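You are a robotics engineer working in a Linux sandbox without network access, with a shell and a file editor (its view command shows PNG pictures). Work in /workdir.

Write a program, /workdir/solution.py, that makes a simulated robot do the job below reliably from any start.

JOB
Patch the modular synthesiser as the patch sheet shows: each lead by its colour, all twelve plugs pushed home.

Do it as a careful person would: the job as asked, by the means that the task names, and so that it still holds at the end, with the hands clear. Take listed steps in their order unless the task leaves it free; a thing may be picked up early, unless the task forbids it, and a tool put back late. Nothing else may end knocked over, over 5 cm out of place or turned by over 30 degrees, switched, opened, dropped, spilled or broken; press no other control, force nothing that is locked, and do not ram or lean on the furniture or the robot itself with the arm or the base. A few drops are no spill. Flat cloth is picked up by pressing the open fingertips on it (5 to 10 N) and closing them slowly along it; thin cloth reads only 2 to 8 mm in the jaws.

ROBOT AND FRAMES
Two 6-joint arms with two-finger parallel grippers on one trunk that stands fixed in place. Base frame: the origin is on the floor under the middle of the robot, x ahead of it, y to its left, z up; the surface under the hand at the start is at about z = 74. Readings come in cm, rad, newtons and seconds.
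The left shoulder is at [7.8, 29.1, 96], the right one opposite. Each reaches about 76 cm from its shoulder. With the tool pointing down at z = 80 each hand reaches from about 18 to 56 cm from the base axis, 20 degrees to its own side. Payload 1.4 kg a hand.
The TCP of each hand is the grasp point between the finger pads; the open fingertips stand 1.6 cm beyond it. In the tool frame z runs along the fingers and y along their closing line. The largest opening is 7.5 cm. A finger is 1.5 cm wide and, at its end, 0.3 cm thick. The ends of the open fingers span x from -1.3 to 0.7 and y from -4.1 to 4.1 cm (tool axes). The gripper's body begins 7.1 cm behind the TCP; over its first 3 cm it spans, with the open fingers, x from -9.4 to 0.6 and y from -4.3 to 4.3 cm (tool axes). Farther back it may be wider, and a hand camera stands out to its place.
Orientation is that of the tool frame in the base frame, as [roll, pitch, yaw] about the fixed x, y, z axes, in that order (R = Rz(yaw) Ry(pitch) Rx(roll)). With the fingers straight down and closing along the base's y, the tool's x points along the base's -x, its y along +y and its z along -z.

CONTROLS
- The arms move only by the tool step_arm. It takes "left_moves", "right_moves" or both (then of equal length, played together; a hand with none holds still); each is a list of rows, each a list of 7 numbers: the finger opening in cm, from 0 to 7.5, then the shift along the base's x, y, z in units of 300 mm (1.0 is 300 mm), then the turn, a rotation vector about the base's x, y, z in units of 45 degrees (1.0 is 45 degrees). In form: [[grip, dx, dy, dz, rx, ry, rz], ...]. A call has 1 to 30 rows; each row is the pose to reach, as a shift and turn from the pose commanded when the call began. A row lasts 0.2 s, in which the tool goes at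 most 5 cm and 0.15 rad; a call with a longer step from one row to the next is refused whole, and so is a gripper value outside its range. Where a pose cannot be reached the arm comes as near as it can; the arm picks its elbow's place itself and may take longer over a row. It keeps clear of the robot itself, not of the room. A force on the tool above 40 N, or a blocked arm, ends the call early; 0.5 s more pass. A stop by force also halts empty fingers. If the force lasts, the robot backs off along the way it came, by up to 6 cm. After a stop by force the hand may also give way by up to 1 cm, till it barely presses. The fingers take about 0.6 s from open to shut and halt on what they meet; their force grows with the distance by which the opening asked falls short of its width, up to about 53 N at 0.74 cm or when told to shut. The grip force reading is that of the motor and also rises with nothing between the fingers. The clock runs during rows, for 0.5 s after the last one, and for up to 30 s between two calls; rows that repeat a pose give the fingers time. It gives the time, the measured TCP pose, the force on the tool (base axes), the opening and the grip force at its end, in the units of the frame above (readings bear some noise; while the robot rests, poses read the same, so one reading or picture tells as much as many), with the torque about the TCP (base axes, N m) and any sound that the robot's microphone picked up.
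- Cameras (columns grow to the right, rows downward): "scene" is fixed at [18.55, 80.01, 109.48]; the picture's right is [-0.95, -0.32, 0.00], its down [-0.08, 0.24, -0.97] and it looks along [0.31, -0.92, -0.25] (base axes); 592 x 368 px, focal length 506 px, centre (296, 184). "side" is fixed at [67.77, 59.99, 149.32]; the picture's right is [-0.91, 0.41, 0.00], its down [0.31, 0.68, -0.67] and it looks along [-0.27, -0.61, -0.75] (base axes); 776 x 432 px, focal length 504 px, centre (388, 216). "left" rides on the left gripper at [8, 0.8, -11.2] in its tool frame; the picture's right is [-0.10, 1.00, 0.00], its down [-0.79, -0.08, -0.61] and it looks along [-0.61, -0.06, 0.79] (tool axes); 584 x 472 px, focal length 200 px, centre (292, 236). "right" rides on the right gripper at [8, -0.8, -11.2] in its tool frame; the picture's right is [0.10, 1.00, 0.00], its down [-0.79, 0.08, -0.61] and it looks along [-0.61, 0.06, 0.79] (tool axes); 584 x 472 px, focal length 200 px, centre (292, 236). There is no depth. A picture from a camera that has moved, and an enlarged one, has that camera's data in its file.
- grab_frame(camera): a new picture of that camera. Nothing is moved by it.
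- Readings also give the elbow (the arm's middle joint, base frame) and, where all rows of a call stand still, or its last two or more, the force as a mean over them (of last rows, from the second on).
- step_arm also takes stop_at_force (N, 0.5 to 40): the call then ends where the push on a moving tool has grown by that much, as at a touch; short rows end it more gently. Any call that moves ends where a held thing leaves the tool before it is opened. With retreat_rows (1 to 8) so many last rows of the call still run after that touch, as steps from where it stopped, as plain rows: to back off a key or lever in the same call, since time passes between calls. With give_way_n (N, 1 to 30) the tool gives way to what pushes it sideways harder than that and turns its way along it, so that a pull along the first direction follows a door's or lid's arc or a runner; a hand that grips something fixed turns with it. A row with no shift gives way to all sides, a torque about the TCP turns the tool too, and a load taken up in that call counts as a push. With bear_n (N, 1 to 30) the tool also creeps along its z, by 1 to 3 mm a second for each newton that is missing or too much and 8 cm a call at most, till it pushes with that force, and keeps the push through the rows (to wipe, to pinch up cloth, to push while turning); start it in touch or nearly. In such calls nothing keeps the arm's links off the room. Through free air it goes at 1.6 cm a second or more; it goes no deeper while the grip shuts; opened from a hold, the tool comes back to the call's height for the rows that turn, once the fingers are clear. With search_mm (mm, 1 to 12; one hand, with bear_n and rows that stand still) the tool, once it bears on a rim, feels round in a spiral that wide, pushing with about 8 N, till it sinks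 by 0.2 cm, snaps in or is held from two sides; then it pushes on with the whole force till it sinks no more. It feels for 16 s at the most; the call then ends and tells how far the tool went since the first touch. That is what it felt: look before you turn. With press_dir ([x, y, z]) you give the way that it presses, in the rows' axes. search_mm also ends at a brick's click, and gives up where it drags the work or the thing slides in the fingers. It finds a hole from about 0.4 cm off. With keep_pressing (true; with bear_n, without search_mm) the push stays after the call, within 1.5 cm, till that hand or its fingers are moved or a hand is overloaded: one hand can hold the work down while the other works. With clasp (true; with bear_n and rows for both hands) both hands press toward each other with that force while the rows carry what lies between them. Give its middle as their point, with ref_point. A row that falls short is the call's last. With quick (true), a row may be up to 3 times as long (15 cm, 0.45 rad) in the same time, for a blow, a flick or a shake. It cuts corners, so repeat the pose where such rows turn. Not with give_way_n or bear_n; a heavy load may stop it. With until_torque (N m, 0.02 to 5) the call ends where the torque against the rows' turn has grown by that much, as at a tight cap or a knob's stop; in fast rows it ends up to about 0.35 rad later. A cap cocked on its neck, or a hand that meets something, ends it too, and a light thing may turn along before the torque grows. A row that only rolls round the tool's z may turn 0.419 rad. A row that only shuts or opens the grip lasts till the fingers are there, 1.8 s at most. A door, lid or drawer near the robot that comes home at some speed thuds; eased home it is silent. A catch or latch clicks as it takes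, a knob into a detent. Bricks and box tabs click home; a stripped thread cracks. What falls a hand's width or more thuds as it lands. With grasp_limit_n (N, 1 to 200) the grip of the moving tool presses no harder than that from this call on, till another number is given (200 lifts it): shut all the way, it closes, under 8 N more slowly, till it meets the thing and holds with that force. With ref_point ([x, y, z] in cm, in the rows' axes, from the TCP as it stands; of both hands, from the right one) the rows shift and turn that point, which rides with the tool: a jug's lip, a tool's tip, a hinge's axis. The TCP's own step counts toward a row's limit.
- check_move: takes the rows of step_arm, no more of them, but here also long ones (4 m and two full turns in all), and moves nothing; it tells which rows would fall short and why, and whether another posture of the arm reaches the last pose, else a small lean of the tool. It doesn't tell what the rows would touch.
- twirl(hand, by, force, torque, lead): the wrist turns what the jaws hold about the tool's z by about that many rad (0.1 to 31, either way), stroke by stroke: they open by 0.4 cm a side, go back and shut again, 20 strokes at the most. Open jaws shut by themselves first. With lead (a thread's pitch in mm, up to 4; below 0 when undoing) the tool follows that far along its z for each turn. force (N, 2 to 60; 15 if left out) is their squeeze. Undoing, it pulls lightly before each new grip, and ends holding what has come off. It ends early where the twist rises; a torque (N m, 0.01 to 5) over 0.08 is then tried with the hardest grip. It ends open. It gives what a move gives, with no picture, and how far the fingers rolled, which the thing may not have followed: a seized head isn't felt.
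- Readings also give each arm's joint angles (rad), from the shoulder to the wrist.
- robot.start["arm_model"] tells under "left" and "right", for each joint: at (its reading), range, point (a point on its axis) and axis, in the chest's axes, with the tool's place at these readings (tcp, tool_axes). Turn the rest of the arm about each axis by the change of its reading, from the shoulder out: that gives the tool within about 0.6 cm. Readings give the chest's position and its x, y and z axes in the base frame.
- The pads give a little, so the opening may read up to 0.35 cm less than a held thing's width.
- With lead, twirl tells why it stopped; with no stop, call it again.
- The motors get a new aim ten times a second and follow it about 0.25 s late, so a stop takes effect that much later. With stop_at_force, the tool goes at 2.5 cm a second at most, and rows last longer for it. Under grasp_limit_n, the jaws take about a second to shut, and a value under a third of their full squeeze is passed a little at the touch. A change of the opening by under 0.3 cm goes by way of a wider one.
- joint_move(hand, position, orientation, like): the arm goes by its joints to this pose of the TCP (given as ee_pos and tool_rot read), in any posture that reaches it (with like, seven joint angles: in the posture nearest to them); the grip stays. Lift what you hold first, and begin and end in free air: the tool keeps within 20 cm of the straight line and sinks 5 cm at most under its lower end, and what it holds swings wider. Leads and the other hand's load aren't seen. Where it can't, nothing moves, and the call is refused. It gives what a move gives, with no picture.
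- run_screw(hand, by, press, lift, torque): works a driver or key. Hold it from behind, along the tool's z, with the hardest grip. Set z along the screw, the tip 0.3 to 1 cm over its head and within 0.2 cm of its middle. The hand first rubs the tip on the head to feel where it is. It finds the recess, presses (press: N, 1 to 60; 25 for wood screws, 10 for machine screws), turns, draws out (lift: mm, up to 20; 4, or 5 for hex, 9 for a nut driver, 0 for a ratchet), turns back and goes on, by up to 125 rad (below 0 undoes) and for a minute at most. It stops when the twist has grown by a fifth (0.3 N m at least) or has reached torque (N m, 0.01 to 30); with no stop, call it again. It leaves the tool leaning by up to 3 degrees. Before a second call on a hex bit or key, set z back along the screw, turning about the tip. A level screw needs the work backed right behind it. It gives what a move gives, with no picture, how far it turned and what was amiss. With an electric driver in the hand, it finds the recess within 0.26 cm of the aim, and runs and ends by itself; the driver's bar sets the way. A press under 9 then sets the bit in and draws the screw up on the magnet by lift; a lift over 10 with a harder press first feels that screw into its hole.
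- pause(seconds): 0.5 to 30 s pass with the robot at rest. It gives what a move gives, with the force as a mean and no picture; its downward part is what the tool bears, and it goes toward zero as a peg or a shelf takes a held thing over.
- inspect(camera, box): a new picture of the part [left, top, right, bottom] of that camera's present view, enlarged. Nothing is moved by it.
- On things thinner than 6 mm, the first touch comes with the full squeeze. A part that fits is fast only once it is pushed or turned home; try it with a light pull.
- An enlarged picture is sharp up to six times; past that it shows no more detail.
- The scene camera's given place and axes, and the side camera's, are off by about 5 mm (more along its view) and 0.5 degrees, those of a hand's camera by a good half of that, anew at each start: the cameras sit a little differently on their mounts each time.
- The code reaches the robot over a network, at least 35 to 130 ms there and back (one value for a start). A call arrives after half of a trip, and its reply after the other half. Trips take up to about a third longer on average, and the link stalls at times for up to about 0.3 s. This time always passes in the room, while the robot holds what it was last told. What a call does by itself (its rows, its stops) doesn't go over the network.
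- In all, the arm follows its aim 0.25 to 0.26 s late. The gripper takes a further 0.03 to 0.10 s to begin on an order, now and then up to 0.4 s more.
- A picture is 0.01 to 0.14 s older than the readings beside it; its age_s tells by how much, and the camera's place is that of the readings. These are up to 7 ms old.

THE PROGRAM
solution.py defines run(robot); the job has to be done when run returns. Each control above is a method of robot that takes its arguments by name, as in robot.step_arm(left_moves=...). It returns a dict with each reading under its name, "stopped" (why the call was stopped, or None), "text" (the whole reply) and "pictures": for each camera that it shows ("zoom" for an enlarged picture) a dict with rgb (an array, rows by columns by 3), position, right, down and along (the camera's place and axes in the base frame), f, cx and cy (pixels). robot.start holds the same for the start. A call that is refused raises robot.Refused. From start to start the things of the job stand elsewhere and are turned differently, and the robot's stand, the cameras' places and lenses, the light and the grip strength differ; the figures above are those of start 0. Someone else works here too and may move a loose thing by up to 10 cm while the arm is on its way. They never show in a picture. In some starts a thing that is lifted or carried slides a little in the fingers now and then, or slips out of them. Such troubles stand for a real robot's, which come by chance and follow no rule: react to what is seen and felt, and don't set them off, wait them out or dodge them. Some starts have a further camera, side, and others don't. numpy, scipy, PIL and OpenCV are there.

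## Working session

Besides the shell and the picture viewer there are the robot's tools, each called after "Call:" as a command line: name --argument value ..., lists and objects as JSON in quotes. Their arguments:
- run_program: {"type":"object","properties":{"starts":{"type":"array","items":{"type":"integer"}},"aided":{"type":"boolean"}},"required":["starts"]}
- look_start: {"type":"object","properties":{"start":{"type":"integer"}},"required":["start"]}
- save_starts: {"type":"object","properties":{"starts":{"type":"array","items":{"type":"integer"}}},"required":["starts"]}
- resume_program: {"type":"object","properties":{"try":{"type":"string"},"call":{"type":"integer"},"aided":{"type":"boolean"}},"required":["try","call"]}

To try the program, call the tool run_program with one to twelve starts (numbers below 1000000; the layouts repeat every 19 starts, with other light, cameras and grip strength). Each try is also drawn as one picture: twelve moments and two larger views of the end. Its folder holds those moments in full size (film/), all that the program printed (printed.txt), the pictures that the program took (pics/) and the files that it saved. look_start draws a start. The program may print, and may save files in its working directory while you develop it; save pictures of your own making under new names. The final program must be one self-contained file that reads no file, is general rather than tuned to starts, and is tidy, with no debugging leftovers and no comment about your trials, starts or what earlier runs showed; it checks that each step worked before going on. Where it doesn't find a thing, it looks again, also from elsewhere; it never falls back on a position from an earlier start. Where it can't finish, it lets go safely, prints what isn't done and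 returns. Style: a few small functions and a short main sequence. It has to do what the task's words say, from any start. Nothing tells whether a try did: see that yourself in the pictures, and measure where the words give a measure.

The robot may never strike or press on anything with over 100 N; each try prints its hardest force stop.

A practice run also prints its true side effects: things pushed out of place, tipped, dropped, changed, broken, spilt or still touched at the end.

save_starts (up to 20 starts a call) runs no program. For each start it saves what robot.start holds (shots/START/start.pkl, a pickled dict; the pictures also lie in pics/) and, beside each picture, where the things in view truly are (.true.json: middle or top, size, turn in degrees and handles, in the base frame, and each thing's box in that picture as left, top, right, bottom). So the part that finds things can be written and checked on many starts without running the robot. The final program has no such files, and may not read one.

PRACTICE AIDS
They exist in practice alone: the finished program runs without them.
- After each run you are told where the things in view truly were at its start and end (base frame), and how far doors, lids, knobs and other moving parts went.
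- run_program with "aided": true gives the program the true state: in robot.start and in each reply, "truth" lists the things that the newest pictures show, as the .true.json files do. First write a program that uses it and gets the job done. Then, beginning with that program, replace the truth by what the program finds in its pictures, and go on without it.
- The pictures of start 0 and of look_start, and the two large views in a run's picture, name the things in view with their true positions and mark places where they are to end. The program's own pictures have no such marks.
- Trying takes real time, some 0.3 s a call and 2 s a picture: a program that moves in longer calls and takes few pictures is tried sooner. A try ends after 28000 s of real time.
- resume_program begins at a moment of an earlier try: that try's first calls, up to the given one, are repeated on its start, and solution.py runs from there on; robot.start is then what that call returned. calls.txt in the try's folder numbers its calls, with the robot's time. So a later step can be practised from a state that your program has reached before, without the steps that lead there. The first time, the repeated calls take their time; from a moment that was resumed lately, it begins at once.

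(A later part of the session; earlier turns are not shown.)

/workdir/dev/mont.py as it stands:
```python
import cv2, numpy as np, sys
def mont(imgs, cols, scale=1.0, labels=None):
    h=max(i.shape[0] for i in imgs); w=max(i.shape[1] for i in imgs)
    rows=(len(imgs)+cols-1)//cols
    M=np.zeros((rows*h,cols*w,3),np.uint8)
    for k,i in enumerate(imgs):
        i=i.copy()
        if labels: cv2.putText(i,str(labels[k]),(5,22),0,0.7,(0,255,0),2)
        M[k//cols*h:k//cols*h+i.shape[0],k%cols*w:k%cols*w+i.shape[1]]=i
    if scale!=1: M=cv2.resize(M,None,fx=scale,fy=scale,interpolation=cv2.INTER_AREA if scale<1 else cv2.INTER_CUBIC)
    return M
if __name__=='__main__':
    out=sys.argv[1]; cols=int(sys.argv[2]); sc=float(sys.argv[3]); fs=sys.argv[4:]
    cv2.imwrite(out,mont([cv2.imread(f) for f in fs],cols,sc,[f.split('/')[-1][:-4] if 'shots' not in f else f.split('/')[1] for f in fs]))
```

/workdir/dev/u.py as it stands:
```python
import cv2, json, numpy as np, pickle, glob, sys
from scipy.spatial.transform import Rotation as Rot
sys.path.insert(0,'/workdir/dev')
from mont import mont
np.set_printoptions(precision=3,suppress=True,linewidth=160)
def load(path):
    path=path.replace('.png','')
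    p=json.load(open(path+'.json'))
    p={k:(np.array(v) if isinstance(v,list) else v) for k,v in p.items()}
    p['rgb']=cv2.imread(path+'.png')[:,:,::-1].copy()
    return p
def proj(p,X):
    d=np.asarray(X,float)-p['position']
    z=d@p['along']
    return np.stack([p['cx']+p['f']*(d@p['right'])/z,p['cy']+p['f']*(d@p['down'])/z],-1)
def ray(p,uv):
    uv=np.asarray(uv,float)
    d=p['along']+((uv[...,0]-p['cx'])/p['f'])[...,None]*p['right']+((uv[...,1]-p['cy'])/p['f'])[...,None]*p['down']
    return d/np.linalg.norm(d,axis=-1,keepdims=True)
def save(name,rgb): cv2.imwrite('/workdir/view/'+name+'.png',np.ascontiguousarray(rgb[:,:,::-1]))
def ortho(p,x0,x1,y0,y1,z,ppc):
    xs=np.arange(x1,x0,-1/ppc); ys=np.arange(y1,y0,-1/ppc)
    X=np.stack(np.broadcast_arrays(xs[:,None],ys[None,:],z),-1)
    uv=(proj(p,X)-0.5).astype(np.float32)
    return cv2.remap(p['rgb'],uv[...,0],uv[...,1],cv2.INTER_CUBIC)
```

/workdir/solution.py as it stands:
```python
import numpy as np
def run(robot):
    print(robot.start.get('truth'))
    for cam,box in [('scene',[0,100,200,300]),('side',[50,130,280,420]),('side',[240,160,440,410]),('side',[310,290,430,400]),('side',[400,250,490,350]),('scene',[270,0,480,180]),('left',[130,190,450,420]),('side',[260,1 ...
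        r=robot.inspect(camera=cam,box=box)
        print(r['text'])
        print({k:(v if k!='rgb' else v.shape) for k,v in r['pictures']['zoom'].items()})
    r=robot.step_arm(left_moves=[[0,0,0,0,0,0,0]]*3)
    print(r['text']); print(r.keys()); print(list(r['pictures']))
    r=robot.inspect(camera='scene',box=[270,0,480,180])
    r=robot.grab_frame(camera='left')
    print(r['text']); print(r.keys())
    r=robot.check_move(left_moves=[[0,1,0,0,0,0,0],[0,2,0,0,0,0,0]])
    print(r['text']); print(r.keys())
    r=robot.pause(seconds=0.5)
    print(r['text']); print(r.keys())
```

```bash
cd /workdir; cat > dev/kin.py <<'E'
import numpy as np
from scipy.spatial.transform import Rotation as Rot
SH={'left':np.array([6.,30.,96.]),'right':np.array([6.,-30.,96.])}
LO=np.array([-2.583,-1.536,0.035,-1.536,0.035,-2.059]); HI=np.array([3.019,2.059,3.054,1.536,3.107,2.059])
def ik(hand,p,R):
    """returns q (6), margin"""
    sg=1 if hand=='right' else -1
    x,y,z=R[...,0],R[...,1],R[...,2]
    W=p-4.4*x-16.63*z-SH[hand]
    az=np.arctan2(W[...,1],W[...,0])
    e=np.stack([np.cos(az),np.sin(az),0*az],-1); n=np.stack([-np.sin(az),np.cos(az),0*az],-1)
    pitch=np.arctan2((z*e).sum(-1),z[...,2])%(2*np.pi)
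    side=np.arcsin(np.clip((z*n).sum(-1),-1,1))
    a6=-np.cos(pitch)[...,None]*e+np.sin(pitch)[...,None]*np.array([0,0,1.])
    roll=np.arctan2((y*a6).sum(-1),-(x*a6).sum(-1))
    r=np.hypot(W[...,0],W[...,1])-2-7.4*np.sin(pitch); h=W[...,2]-7.4*np.cos(pitch)
    d=np.hypot(r,h)
    c=(d*d-26.4**2-25.225**2)/(2*26.4*25.225)
    el=np.arccos(np.clip(c,-1,1))
    q2=np.arctan2(r,h)-np.arctan2(25.225*np.sin(el),26.4+25.225*np.cos(el))
    q4=el+0.2402
    q=np.stack([sg*az,q2,q4,pitch-q2-q4,np.pi/2+sg*side,sg*roll],-1)
    m=np.minimum(q-LO,HI-q).min(-1)
    m=np.minimum(m,(51.625-d)/10)
    return q,m
if __name__=='__main__':
    import pickle
    np.set_printoptions(precision=3,suppress=True)
    for st in [0,2,8]:
        s=pickle.load(open(f'shots/{st}/start.pkl','rb'))
        for h in SH:
            print(ik(h,np.array(s[h+'_ee_pos']),Rot.from_euler('xyz',s[h+'_tool_rot']).as_matrix()),s[h+'_joint angles'])
E
python3 dev/kin.py
cat > dev/reach.py <<'E'
import sys; sys.path.insert(0,'dev')
from u import *; from kin import *
def tool(d,up,phi):
    # d pin direction, up = unit vector perpendicular on the +x side ; phi angle of pin from z toward x
    z=np.cos(phi)*d-np.sin(phi)*up; x=np.sin(phi)*d+np.cos(phi)*up
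    return np.stack([x,np.cross(z,x),z],-1)
Z=np.array([0,0,1.])
print('insertion: feasible azimuths (deg, direction tool points) left arm')
for phi in [20,30,40,53]:
  for P in [(54,30),(54,10),(54,0),(54,-10),(54,-20),(38,50),(62,22)]:
    ok=[]
    for az in range(-90,91,10):
        a=np.radians(az); f=np.array([np.cos(a),np.sin(a),0])
        R=tool(-Z,-f,np.radians(phi))
        if min(ik('left',np.array([*P,z]),R)[1] for z in (80.5,84))>0.05: ok.append(az)
    print(phi,P,ok[:1],ok[-1:])
print('pick, left arm: feasible pin azimuths')
for phi in [53,70,90,110,125,-50,-90]:
  for P in [(30,30),(40,30),(40,15),(40,0),(45,-10),(55,30),(60,20),(65,20),(70,20),(70,0)]:
    s=''
    for az in range(-180,180,10):
        a=np.radians(az); f=np.array([np.cos(a),np.sin(a),0])
        R=tool(f,Z*np.sign(phi),np.radians(phi))
        s+='#' if min(ik('left',np.array([*P,z]),R)[1] for z in (75.3,79))>0.03 else ('|' if az%90==0 else '.')
    print('%4d'%phi,'%-10s'%str(P),s)
E
python3 dev/reach.py
```

```text
(array([0.486, 0.174, 1.648, 1.309, 1.564, 0.482]), np.float64(0.22673101465061318)) [0.485, 0.175, 0.0, 1.649, 1.309, 1.578, 0.482]
(array([-0.468,  0.093,  1.735,  1.307,  1.561, -0.458]), np.float64(0.22929504933060496)) [-0.466, 0.093, 0.0, 1.735, 1.306, 1.581, -0.457]
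(array([-0.287,  0.164,  1.499,  1.475,  1.579, -0.297]), np.float64(0.06113355526151176)) [-0.286, 0.166, 0.0, 1.499, 1.475, 1.562, -0.298]
(array([0.93 , 0.622, 1.014, 1.463, 1.575, 0.924]), np.float64(0.07324498593726281)) [0.93, 0.623, 0.0, 1.012, 1.463, 1.567, 0.925]
(array([-0.427,  0.102,  1.737,  1.295,  1.565, -0.424]), np.float64(0.24137309480814118)) [-0.428, 0.101, 0.0, 1.738, 1.295, 1.576, -0.424]
(array([0.468, 0.16 , 1.494, 1.486, 1.578, 0.468]), np.float64(0.04994049205080464)) [0.468, 0.161, 0.0, 1.492, 1.487, 1.564, 0.468]
insertion: feasible azimuths (deg, direction tool points) left arm
20 (54, 30) [-90] [90]
20 (54, 10) [-90] [60]
20 (54, 0) [] []
20 (54, -10) [] []
20 (54, -20) [] []
20 (38, 50) [-70] [90]
20 (62, 22) [] []
30 (54, 30) [-90] [90]
30 (54, 10) [-90] [60]
30 (54, 0) [-80] [20]
30 (54, -10) [] []
30 (54, -20) [] []
30 (38, 50) [-70] [90]
30 (62, 22) [-60] [40]
40 (54, 30) [-90] [90]
40 (54, 10) [-90] [60]
40 (54, 0) [-90] [30]
40 (54, -10) [-70] [-10]
40 (54, -20) [] []
40 (38, 50) [-60] [90]
40 (62, 22) [-70] [50]
53 (54, 30) [-80] [80]
53 (54, 10) [-90] [50]
53 (54, 0) [-90] [30]
53 (54, -10) [-90] [10]
53 (54, -20) [] []
53 (38, 50) [-50] [90]
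53 (62, 22) [-70] [60]
pick, left arm: feasible pin azimuths
  53 (30, 30)   ###############...|...##############
  53 (40, 30)   |...##########....|....##########...
  53 (40, 15)   |..########.......|..########.......
  53 (40, 0)    |...#####|........|.#####..|........
  53 (45, -10)  |......#.|........|##......|........
  53 (55, 30)   |........####.....|.....####........
  53 (60, 20)   |........|##......|....##..|........
  53 (65, 20)   |........|.#......|....#...|........
  53 (70, 20)   |........|........|........|........
  53 (70, 0)    |........|........|........|........
  70 (30, 30)   ##############....|....#############
  70 (40, 30)   ##############....|....#############
  70 (40, 15)   ###########.......|..###############
  70 (40, 0)    |.#######|........|.#######|........
  70 (45, -10)  |......#.|........|.#......|........
  70 (55, 30)   |.......#####.....|.....#####.......
  70 (60, 20)   |........|##......|....##..|........
  70 (65, 20)   |........|........|........|........
  70 (70, 20)   |........|........|........|........
  70 (70, 0)    |........|........|........|........
  90 (30, 30)   #############.....|.....############
  90 (40, 30)   #############.....|.....############
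  90 (40, 15)   ##########........|...##############
  90 (40, 0)    ########.|........|.################
  90 (45, -10)  |........|........|........|........
  90 (55, 30)   |...#########.....|.....#########...
  90 (60, 20)   |........|........|........|........
  90 (65, 20)   |........|........|........|........
  90 (70, 20)   |........|........|........|........
  90 (70, 0)    |........|........|........|........
 110 (30, 30)   ############......|......###########
 110 (40, 30)   ############......|......###########
 110 (40, 15)   #########|........|....#############
 110 (40, 0)    ########.|........|..###############
 110 (45, -10)  |........|........|........|########
 110 (55, 30)   ############......|......###########
 110 (60, 20)   #####....|........|........|..######
 110 (65, 20)   |........|........|........|........
 110 (70, 20)   |........|........|........|........
 110 (70, 0)    |........|........|........|........
 125 (30, 30)   ##########........|........#########
 125 (40, 30)   ###########.......|.......##########
 125 (40, 15)   ########.|........|.....############
 125 (40, 0)    #######..|........|...##############
 125 (45, -10)  ###......|........|......###########
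 125 (55, 30)   ###########.......|.......##########
 125 (60, 20)   #######..|........|........|########
 125 (65, 20)   ####.....|........|........|...#####
 125 (70, 20)   |........|........|........|........
 125 (70, 0)    |........|........|........|........
 -50 (30, 30)   |........###################........
 -50 (40, 30)   |........###################........
 -50 (40, 15)   |.....####################.|........
 -50 (40, 0)    |...#####################..|........
 -50 (45, -10)  |......##############......|........
 -50 (55, 30)   |........###################........
 -50 (60, 20)   |........|###############..|........
 -50 (65, 20)   |........|..###########....|........
 -50 (70, 20)   |........|......###........|........
 -50 (70, 0)    |........|........|........|........
 -90 (30, 30)   |.....#########################.....
 -90 (40, 30)   |.....#########################.....
 -90 (40, 15)   |...########################........
 -90 (40, 0)    |.########################.|........
 -90 (45, -10)  |........|........|........|........
 -90 (55, 30)   |.....#########...|...#########.....
 -90 (60, 20)   |........|........|........|........
 -90 (65, 20)   |........|........|........|........
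 -90 (70, 20)   |........|........|........|........
 -90 (70, 0)    |........|........|........|........
```

```bash
cd /workdir; sed -i 's/np.pi\/2+sg\*side/np.pi\/2-sg*side/' dev/kin.py; cat > dev/base0.py <<'E'
import numpy as np, cv2, pickle
from scipy.spatial.transform import Rotation as Rot
np.set_printoptions(precision=2,suppress=True,linewidth=160)
Z=np.array([0,0,1.])
def unit(v): v=np.asarray(v,float); return v/np.linalg.norm(v,axis=-1,keepdims=True)
def tool(d,up,phi):
    z=np.cos(phi)*d-np.sin(phi)*up; x=np.sin(phi)*d+np.cos(phi)*up
    return np.stack([x,np.cross(z,x),z],-1)
def proj(p,X):
    d=np.asarray(X,float)-p['position']; z=d@p['along']
    return np.stack([p['cx']+p['f']*(d@p['right'])/z,p['cy']+p['f']*(d@p['down'])/z],-1)
class Bot:
    def __init__(s,robot):
        s.r=robot; s.last=robot.start; s.grip={h:robot.start[h+'_gripper_width'] for h in('left','right')}; s.log=[]
        s.grip={h:min(7.5,max(0,g)) for h,g in s.grip.items()}
        s.cams=dict(robot.start['pictures'])
    def pose(s,h): return np.array(s.last[h+'_ee_pos']),Rot.from_euler('xyz',s.last[h+'_tool_rot']).as_matrix()
    def rows(s,h,rows,**kw):
        s.last=s.r.step_arm(**{h+'_moves':[[float(v) for v in r] for r in rows]},**kw)
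        if s.last['stopped']: print('STOP',s.last['stopped'])
        return s.last
    def shift(s,h,d,w=(0,0,0),grip=None,step=3.,hold=0,**kw):
        d=np.array(d,float); w=np.array(w,float)
        if grip is not None: s.grip[h]=grip
        n=int(max(1,np.ceil(np.linalg.norm(d)/step),np.ceil(np.linalg.norm(w)/0.12)))
        k=int(np.ceil(n/26)); m=int(np.ceil(n/k))
        for _ in range(k):
            s.rows(h,[[s.grip[h],*(d/k*min(i,m)/m/30),*(w/k*min(i,m)/m/(np.pi/4))] for i in range(1,m+1+hold)],**kw)
            if s.last['stopped']: break
        return s.last
    def goto(s,h,p,R=None,tries=1,**kw):
        for _ in range(tries):
            p0,R0=s.pose(h)
            s.shift(h,np.array(p)-p0,Rot.from_matrix(R@R0.T).as_rotvec() if R is not None else (0,0,0),**kw)
        p0,R0=s.pose(h)
        print(h,'at',p0,'err',p0-p,np.degrees(Rot.from_matrix(R0@R.T).as_rotvec()) if R is not None else '','F',s.last[h+'_ft_force'],'w',s.last[h+'_gripper_width'])
    def look(s,cam,X=None,half=None,tag=''):
        if X is None:
            r=s.r.grab_frame(camera=cam); p=r['pictures'][cam]; s.cams[cam]=p
        else:
            c=s.cams[cam]
            if cam in s.grip:
                P,R=s.pose(cam); st=s.r.start; R0=Rot.from_euler('xyz',st[cam+'_tool_rot']).as_matrix(); c0=st['pictures'][cam]; Q=R@R0.T
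                c=dict(c0,position=P+Q@(c0['position']-st[cam+'_ee_pos']),right=Q@c0['right'],down=Q@c0['down'],along=Q@c0['along'])
            u,v=proj(c,X); H,W=c['rgb'].shape[:2]
            hh=min(H/2,max(H/12,half*c['f']/((np.array(X)-c['position'])@c['along']))); hw=hh*W/H
            u=np.clip(u,hw,W-hw); v=np.clip(v,hh,H-hh)
            r=s.r.inspect(camera=cam,box=[int(round(a)) for a in (u-hw,v-hh,u+hw,v+hh)]); p=r['pictures']['zoom']
        s.truth=r.get('truth')
        s.log.append(dict(tag=tag,cam=cam,pic=p,state={k:v for k,v in s.last.items() if k not in('pictures','text')},truth=s.truth))
        return p
    def dump(s): pickle.dump(s.log,open('log.pkl','wb'))
    def plugs(s,col): return [(t['centre'],t['yaw'],t['tilt']) for t in s.truth if t['name']==col+' plug']
E
cat > dev/e1.py <<'E'
def run(robot):
    b=Bot(robot)
    b.shift('right',(0,-10,3),grip=2.0)
    c=b.cams['scene']['position']
    P=np.array([32,22,97.]); v=c-P; v[2]=0; v=unit(v)
    R=np.stack([np.cross(v,-Z),v,-Z],-1)
    b.goto('left',P,R,grip=1.2,tries=3)
    b.look('scene',P+[3,0,9],14,'xz'); b.look('scene',P+[3,0,-1],5,'xzc'); b.look('left',tag='hand'); b.look('left',P,3,'tip')
    b.look('side',P+[3,0,9],14,'s')
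    R=np.stack([v,np.cross(-Z,v),-Z],-1)
    b.goto('left',P,R,tries=3)
    b.look('scene',P+[0,0,9],14,'yz'); b.look('scene',P+[0,0,2],5,'yzc');b.look('side',P+[3,0,9],14,'s')
    b.shift('left',(0,0,0),grip=0)
    b.look('scene',P+[0,0,2],5,'yzc0'); b.look('left',P,3,'tip0')
    b.shift('left',(0,0,0),grip=4)
    b.look('scene',P+[0,0,2],5,'yzc4'); b.look('left',P,3,'tip4')
    for ax in range(3):
        for d in [.1,.1,.1,.1,-.1,-.1,-.1,-.1,-.1,-.1,-.1,-.1]:
            p0=b.pose('left')[0]; e=np.zeros(3); e[ax]=d; b.shift('left',e); print(e,b.pose('left')[0]-p0,b.last['left_ft_force'])
    b.dump()
E
cat dev/base0.py dev/e1.py > solution.py
```

```text
(no output)
```

Call:
run_program --starts '[0]'

```text
start 0: the program ran to its end; ended at 40 s after 57 calls; force stops 0; side effects: none; picture: runs/004_start0/film.png
truly, at the start (base frame, cm): red patch lead middle [33.1, 4.4, 74.3]; red plug middle [33.0, 17.6, 74.6], turned 1.0 degrees; red plug middle [33.1, -8.8, 74.6], turned 180.0 degrees; yellow patch lead middle [36.3, -0.7, 74.3]; yellow plug middle [37.4, 15.4, 74.6], turned 176.0 degrees; yellow plug middle [35.4, -16.9, 74.6], turned -3.0 degrees; blue patch lead middle [39.9, 3.8, 74.3]; blue plug middle [39.6, 22.0, 74.6], turned -179.0 degrees; blue plug middle [40.4, -14.4, 74.6], turned 2.0 degrees; green patch lead middle [70.3, 8.0, 74.3]; green plug middle [70.2, 22.2, 74.6], turned 0.0 degrees; green plug middle [70.2, -6.2, 74.6], turned 180.0 degrees; purple patch lead middle [44.5, 6.1, 74.3]; purple plug middle [44.9, 25.3, 74.6], turned 177.0 degrees; purple plug middle [44.1, -13.0, 74.6], turned 0.0 degrees; orange patch lead middle [65.2, 2.6, 74.3]
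truly, at the end (base frame, cm): red patch lead middle [33.1, 4.4, 74.3]; red plug middle [33.0, 17.6, 74.6], turned 1.0 degrees; red plug middle [33.1, -8.8, 74.6], turned 180.0 degrees; yellow patch lead middle [36.3, -0.7, 74.3]; yellow plug middle [37.4, 15.4, 74.6], turned 176.0 degrees; yellow plug middle [35.4, -16.9, 74.6], turned -3.0 degrees; blue patch lead middle [39.9, 3.8, 74.3]; blue plug middle [39.6, 22.0, 74.6], turned -179.0 degrees; blue plug middle [40.4, -14.4, 74.6], turned 2.0 degrees; green patch lead middle [70.3, 8.0, 74.3]; green plug middle [70.2, 22.2, 74.6], turned 0.0 degrees; green plug middle [70.2, -6.2, 74.6], turned 180.0 degrees; purple patch lead middle [44.5, 6.1, 74.3]; purple plug middle [44.9, 25.3, 74.6], turned 177.0 degrees; purple plug middle [44.1, -13.0, 74.6], turned 0.0 degrees; orange patch lead middle [65.2, 2.6, 74.3]
left at [31.95 22.   97.01] err [-0.05  0.    0.01] [0.09 0.02 0.16] F [1.1, -0.6, 0.4] w 1.21
left at [31.9  21.92 97.02] err [-0.1  -0.08  0.02] [-0.23 -0.02 -0.32] F [2.2, -0.1, 0.5] w 1.21
[0.1 0.  0. ] [0.02 0.05 0.  ] [-0.7, 0.8, -1.4]
[0.1 0.  0. ] [ 0.   -0.02  0.  ] [-0.1, -0.7, 0.9]
[0.1 0.  0. ] [0.11 0.05 0.04] [-1.0, 0.9, -0.8]
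[0.1 0.  0. ] [ 0.02 -0.05  0.02] [-2.1, 1.3, 0.2]
[-0.1  0.   0. ] [ 0.02 -0.05  0.02] [0.4, 0.4, -0.2]
[-0.1  0.   0. ] [-0.01 -0.02  0.  ] [-0.1, 0.3, 0.2]
[-0.1  0.   0. ] [0.   0.   0.01] [0.5, -0.6, 0.6]
[-0.1  0.   0. ] [-0.02 -0.01  0.01] [0.5, -0.1, -0.6]
[-0.1  0.   0. ] [-0.08  0.02 -0.05] [0.1, -0.8, -0.1]
[-0.1  0.   0. ] [-0.06  0.02 -0.04] [1.0, -0.2, 0.6]
[-0.1  0.   0. ] [-0.1   0.01 -0.01] [1.7, -0.2, 1.2]
[-0.1  0.   0. ] [-0.16 -0.03 -0.12] [1.6, -0.2, 0.1]
[0.  0.1 0. ] [-0.01  0.04  0.02] [0.9, 0.4, -0.4]
[0.  0.1 0. ] [0.02 0.08 0.06] [1.7, -1.1, 1.0]
[0.  0.1 0. ] [-0.03 -0.04  0.01] [1.1, -0.8, 0.8]
[0.  0.1 0. ] [-0.01  0.07 -0.01] [0.9, -0.4, 1.4]
[ 0.  -0.1  0. ] [-0.02 -0.03  0.02] [0.7, 0.1, 0.2]
[ 0.  -0.1  0. ] [ 0.01 -0.03 -0.01] [0.3, -0.8, 0.8]
[ 0.  -0.1  0. ] [-0.01 -0.02 -0.01] [0.6, -0.4, 0.1]
[ 0.  -0.1  0. ] [ 0.02  0.   -0.01] [0.8, 0.5, 0.2]
[ 0.  -0.1  0. ] [-0.04 -0.07 -0.01] [-0.6, 0.9, -0.3]
[ 0.  -0.1  0. ] [-0.05 -0.09 -0.02] [-0.9, 0.6, 0.4]
[ 0.  -0.1  0. ] [-0.03 -0.11  0.03] [0.6, 0.1, 0.8]
[ 0.  -0.1  0. ] [-0.03 -0.09  0.01] [-0.6, 0.2, -0.6]
[0.  0.  0.1] [-0.01  0.02  0.01] [0.1, 0.6, -1.5]
[0.  0.  0.1] [-0.01  0.    0.01] [-0.5, -0.9, 0.0]
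[0.  0.  0.1] [0.09 0.04 0.1 ] [-1.6, -0.6, -1.1]
[0.  0.  0.1] [ 0.01 -0.09  0.13] [-1.1, 0.2, -0.1]
[ 0.   0.  -0.1] [ 0.02 -0.01 -0.01] [-0.5, 0.0, -2.0]
[ 0.   0.  -0.1] [ 0.01 -0.02  0.  ] [-0.4, 0.1, -0.8]
[ 0.   0.  -0.1] [0.02 0.   0.  ] [-0.4, 1.1, 0.1]
[ 0.   0.  -0.1] [ 0.03 -0.01 -0.03] [-0.2, -0.1, 0.5]
[ 0.   0.  -0.1] [ 0.02 -0.03 -0.02] [1.2, 0.1, 0.8]
[ 0.   0.  -0.1] [ 0.02  0.   -0.11] [0.1, 0.2, 0.7]
[ 0.   0.  -0.1] [-0.11  0.02 -0.18] [0.3, -1.2, 0.4]
[ 0.   0.  -0.1] [-0.01  0.    0.  ] [0.0, 0.8, 0.8]
```

```bash
cd /workdir; ls runs/004_start0; cat > dev/gv.py <<'E'
import sys; sys.path.insert(0,'dev')
from u import *
L=pickle.load(open('runs/004_start0/log.pkl','rb'))
def toolview(e,ax,a0,a1,z0,z1,ppc):
    st=e['state']; P=np.array(st['left_ee_pos']); R=Rot.from_euler('xyz',st['left_tool_rot']).as_matrix()
    a=np.arange(a0,a1,1/ppc); z=np.arange(z0,z1,1/ppc)
    X=P+a[None,:,None]*R[:,ax]+z[:,None,None]*R[:,2]
    uv=(proj(e['pic'],X)-.5).astype(np.float32); im=cv2.remap(e['pic']['rgb'],uv[...,0],uv[...,1],cv2.INTER_CUBIC)
    im=(255*(im/255.)**0.6).astype(np.uint8)
    st=2 if ppc<40 else 1
    for k in range(a0,a1,st): cv2.line(im,(int((k-a0)*ppc),0),(int((k-a0)*ppc),9999),(0,160,0),1); cv2.putText(im,str(k),(int((k-a0)*ppc)+2,12),0,.4,(255,255,0))
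    for k in range(z0,z1,st): cv2.line(im,(0,int((k-z0)*ppc)),(9999,int((k-z0)*ppc)),(0,160,0),1); cv2.putText(im,str(k),(2,int((k-z0)*ppc)+12),0,.4,(255,255,0))
    return im
E={e['tag']:e for e in L}
save('a',mont([toolview(E['xz'],0,-12,12,-22,4,24),toolview(E['xzc'],0,-6,3,-5,3,70),toolview(E['yz'],1,-12,12,-22,4,24),toolview(E['yzc'],1,-4,4,-6,3,70),toolview(E['yzc0'],1,-4,4,-6,3,70),toolview(E['yzc4'],1,-4,4,-6,3,70)],3))
save('b',mont([E[k]['pic']['rgb'] for k in ['hand','tip','tip0','tip4']]+[e['pic']['rgb'] for e in L if e['tag']=='s'],3,0.75))
E
python3 dev/gv.py
```

```text
calls.txt
film
film.png
log.pkl
pics
printed.txt
solution.py
```

View /workdir/view/a.png

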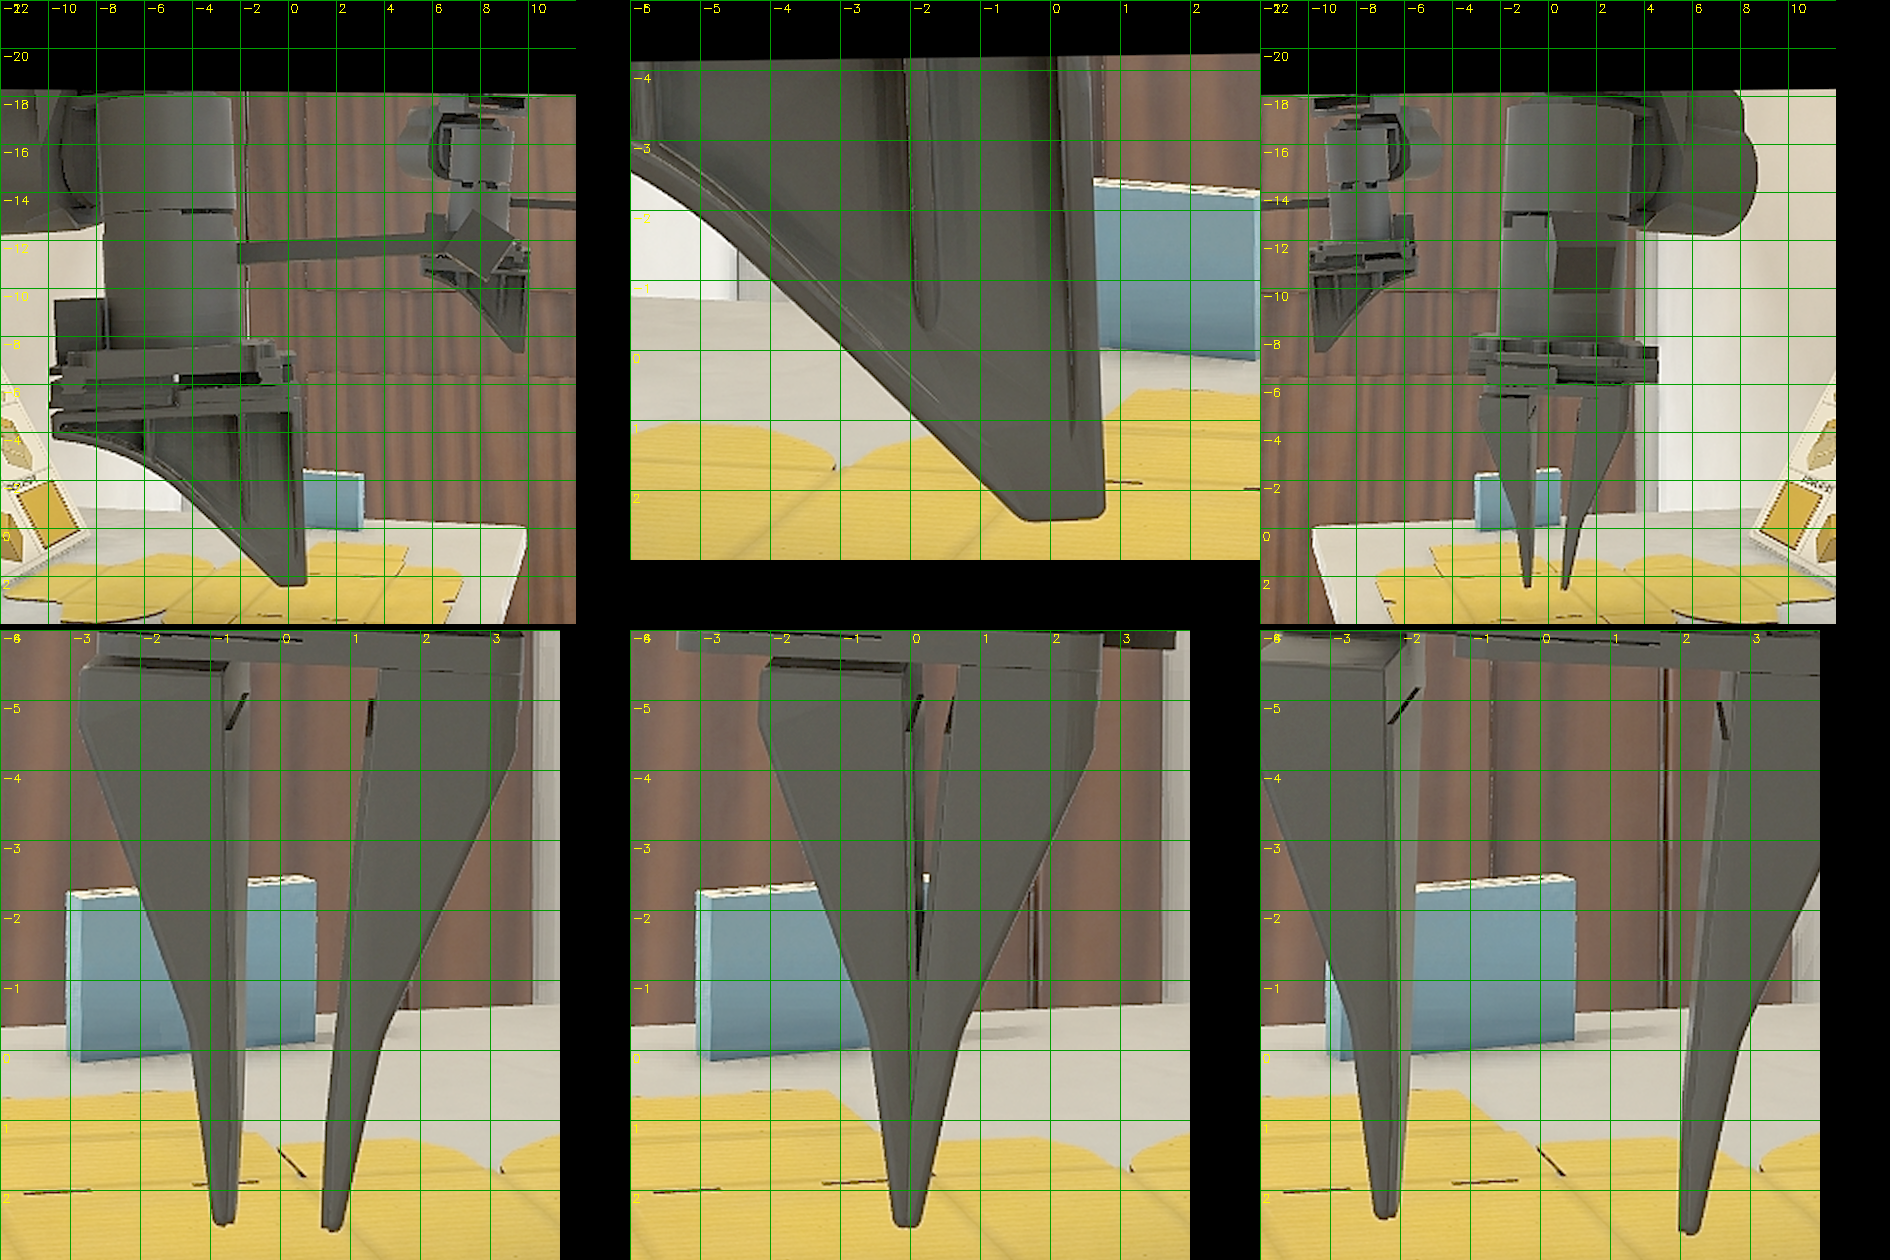

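View /workdir/view/b.png

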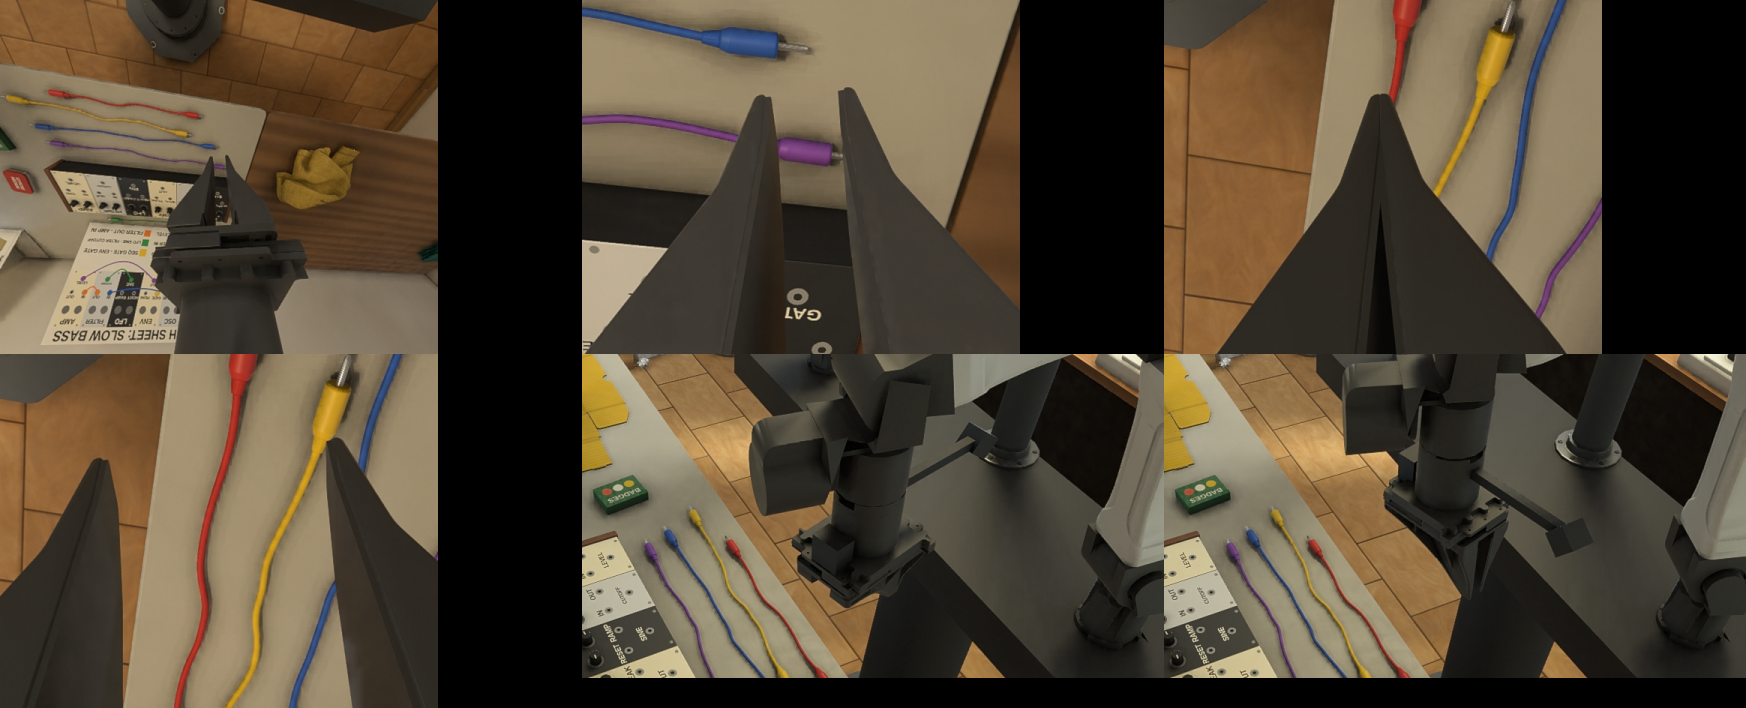

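```bash
cd /workdir; cat > dev/meas.py <<'E'
import sys; sys.path.insert(0,'dev')
from u import *
from scipy.optimize import least_squares
ppc=40
P={n:load(f'runs/003_start0/pics/{n}_zoom') for n in ['004','009','008']}
ims=[ortho(p,46,65,-17,33,78.5,ppc) for p in P.values()]
w=[cv2.erode((i.sum(2)>0).astype(np.float32),np.ones((7,7)))[...,None] for i in ims]
im=(sum(i*k for i,k in zip(ims,w))/np.maximum(1,sum(w))).astype(np.uint8)
g=im.mean(2)
def blob(c,r=14):
    c=np.array(c,float)
    for _ in range(4):
        pt=cv2.getRectSubPix(g.astype(np.float32),(2*r+1,2*r+1),tuple(c)); yy,xx=np.mgrid[-r:r+1,-r:r+1]; rr=np.hypot(xx,yy)
        bg=np.median(pt[(rr>r-2)&(rr<=r)]); fg=np.median(pt[rr<4]); m=np.clip((pt-bg)/(fg-bg),0,1)*(rr<=r); m[m<.2]=0
        c+=[(m*xx).sum()/m.sum(),(m*yy).sum()/m.sum()]
    return c,np.sqrt(m.sum()/np.pi)/ppc
feats=[]
for m in range(6):
    x0=280+18+m*281.5; dy=-m*3.4
    for k,(dx,y) in enumerate([(-70,451),(70,449),(2,588),(-110,148),(109,146),(-106,657),(112,654)]):
        c,r=blob((x0+dx,y+dy)); feats.append((m,k,c,r))
print([round(np.median([f[3] for f in feats if f[1]==k]),3) for k in range(7)])
cam=P['004']
X=np.array([[65-f[2][1]/ppc,33-f[2][0]/ppc,78.5] for f in feats]); uv=proj(cam,X)
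def model(x):
    a,b,c,d,e=x[6:]
    loc=[(-a,0),(a,0),(0,-b),(-c,d),(c,d),(-c,-e),(c,-e)]
    Q=np.array([[loc[f[1]][1],-(7*(f[0]-2.5)+loc[f[1]][0]),0] for f in feats])
    return Rot.from_rotvec(x[:3]).apply(Q)+x[3:6]
r=least_squares(lambda x:(proj(cam,model(x))-uv).ravel(),[0,0,0,54,8,78.5,1.75,3.4,2.7,7.5,5.1],loss='soft_l1',f_scale=.3)
print(r.x,np.median(abs(r.fun)))
# rectify in the panel frame
R=Rot.from_rotvec(r.x[:3]).as_matrix(); ims=[]
us=np.arange(-23,23,1/ppc); vs=np.arange(9,-7,-1/ppc)
X=r.x[3:6]+vs[:,None,None]*R[:,0]-us[None,:,None]*R[:,1]
for p in P.values():
    q=(proj(p,X)-.5).astype(np.float32); ims.append(cv2.remap(p['rgb'],q[...,0],q[...,1],cv2.INTER_CUBIC))
w=[cv2.erode((i.sum(2)>0).astype(np.float32),np.ones((7,7)))[...,None] for i in ims]
im=(sum(i*k for i,k in zip(ims,w))/np.maximum(1,sum(w))).astype(np.uint8)
save('panel',im)
g=im.astype(float).mean(2)
for u in [-10.5+2,-3.5+2,17.5+2]:
    col=g[:,int((u+23)*ppc)-8:int((u+23)*ppc)+8].mean(1); d=np.abs(np.gradient(col)); i=np.argmax(d[:52]); j=570+np.argmax(d[570:]); print('edges',vs[i],vs[j])
for m in range(6): print(m, im[520:540,int((7*m-21+23+1)*ppc):int((7*m-21+23+2)*ppc)].mean((0,1)), im[360-2:360+2,int((7*m-21+23+1.75+.36)*ppc)].mean(0), im[358:362,int((7*m-21+23+1.75)*ppc)].mean(0))
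E
python3 dev/meas.py
```

```text
[np.float32(0.22), np.float32(0.219), np.float32(0.219), np.float32(0.227), np.float32(0.228), np.float32(0.228), np.float32(0.227)]
[ 0.007 -0.001  0.012 54.104  8.403 79.157  1.75   3.401  2.709  7.497  5.085] 0.09286939110143067
edges 7.924999999999985 -5.525000000000206
edges 7.949999999999985 -5.525000000000206
edges 7.949999999999985 -5.525000000000206
0 [38.379 37.572 33.836] [95.25 94.   83.75] [35.75 33.25 28.  ]
1 [169.684 165.194 144.971] [128.75 125.25 108.5 ] [44.  41.5 33. ]
2 [201.159 187.895 145.424] [130.5  126.75 108.5 ] [40.25 38.75 31.  ]
3 [67.11  64.449 54.856] [130.25 126.5  108.25] [36.75 34.75 28.25]
4 [182.745 177.507 156.626] [132.75 129.   111.75] [35.   33.   27.25]
5 [196.722 184.649 144.231] [129.25 126.5  109.75] [33.75 32.25 28.  ]
```

View /workdir/view/panel.png

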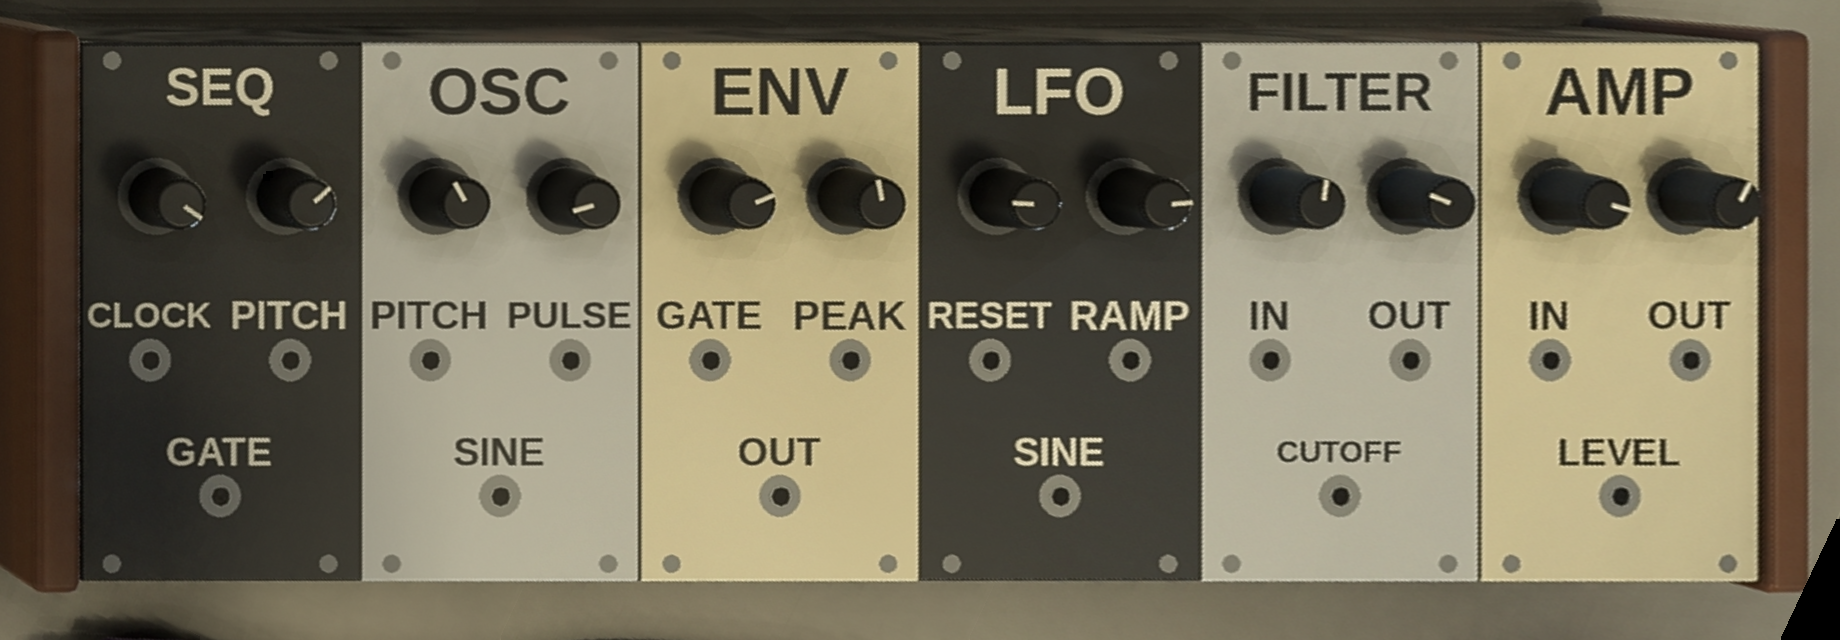

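```bash
cd /workdir; cat > dev/e2.py <<'E'
def hor(a): a=np.radians(a); return np.array([np.cos(a),np.sin(a),0])
def run(robot):
    b=Bot(robot)
    C=np.array([54,8,79.])
    poses=[]
    r=np.radians
    poses+=[((42,15,95),tool(hor(180),Z,r(90))),((45,25,90),tool(hor(180),Z,r(110))),((50,10,90),tool(-Z,-hor(0),r(45))),((54,22,88),tool(-Z,-hor(0),r(60))),((54,22,84),tool(-Z,-hor(0),r(60))),((54,22,88),tool(-Z,-hor(0),r(60))),
      ((54,10,86),tool(-Z,-hor(-20),r(60))),((54,0,86),tool(-Z,-hor(-30),r(60))),((54,15,86),tool(-Z,-hor(25),r(60))),((42,15,90),tool(hor(180),Z,r(90))),
      ((36,18,84),tool(hor(90),Z,r(90))),((36,18,82),tool(hor(90),Z,r(60))),((42,25,82),tool(hor(90),Z,r(60))),((42,15,90),tool(hor(180),Z,r(90))),((36,18,84),tool(hor(-100),Z,r(90))),((36,18,84),tool(hor(-100),Z,r(60))),((42,15,90),tool(hor(180),Z,r(90)))]
    for i,(P,R) in enumerate(poses):
        b.goto('left',np.array(P,float),R,grip=2.5,tries=2)
        b.look('left',tag=f'f{i}'); b.look('left',(C+[P[0],P[1],79])/2 if i not in range(3,9) else np.array([54,P[1],79.]),12 if i not in range(3,9) else 7,tag=f'z{i}')
    b.dump()
E
cat dev/base0.py dev/e2.py > solution.py
```

```text
(no output)
```

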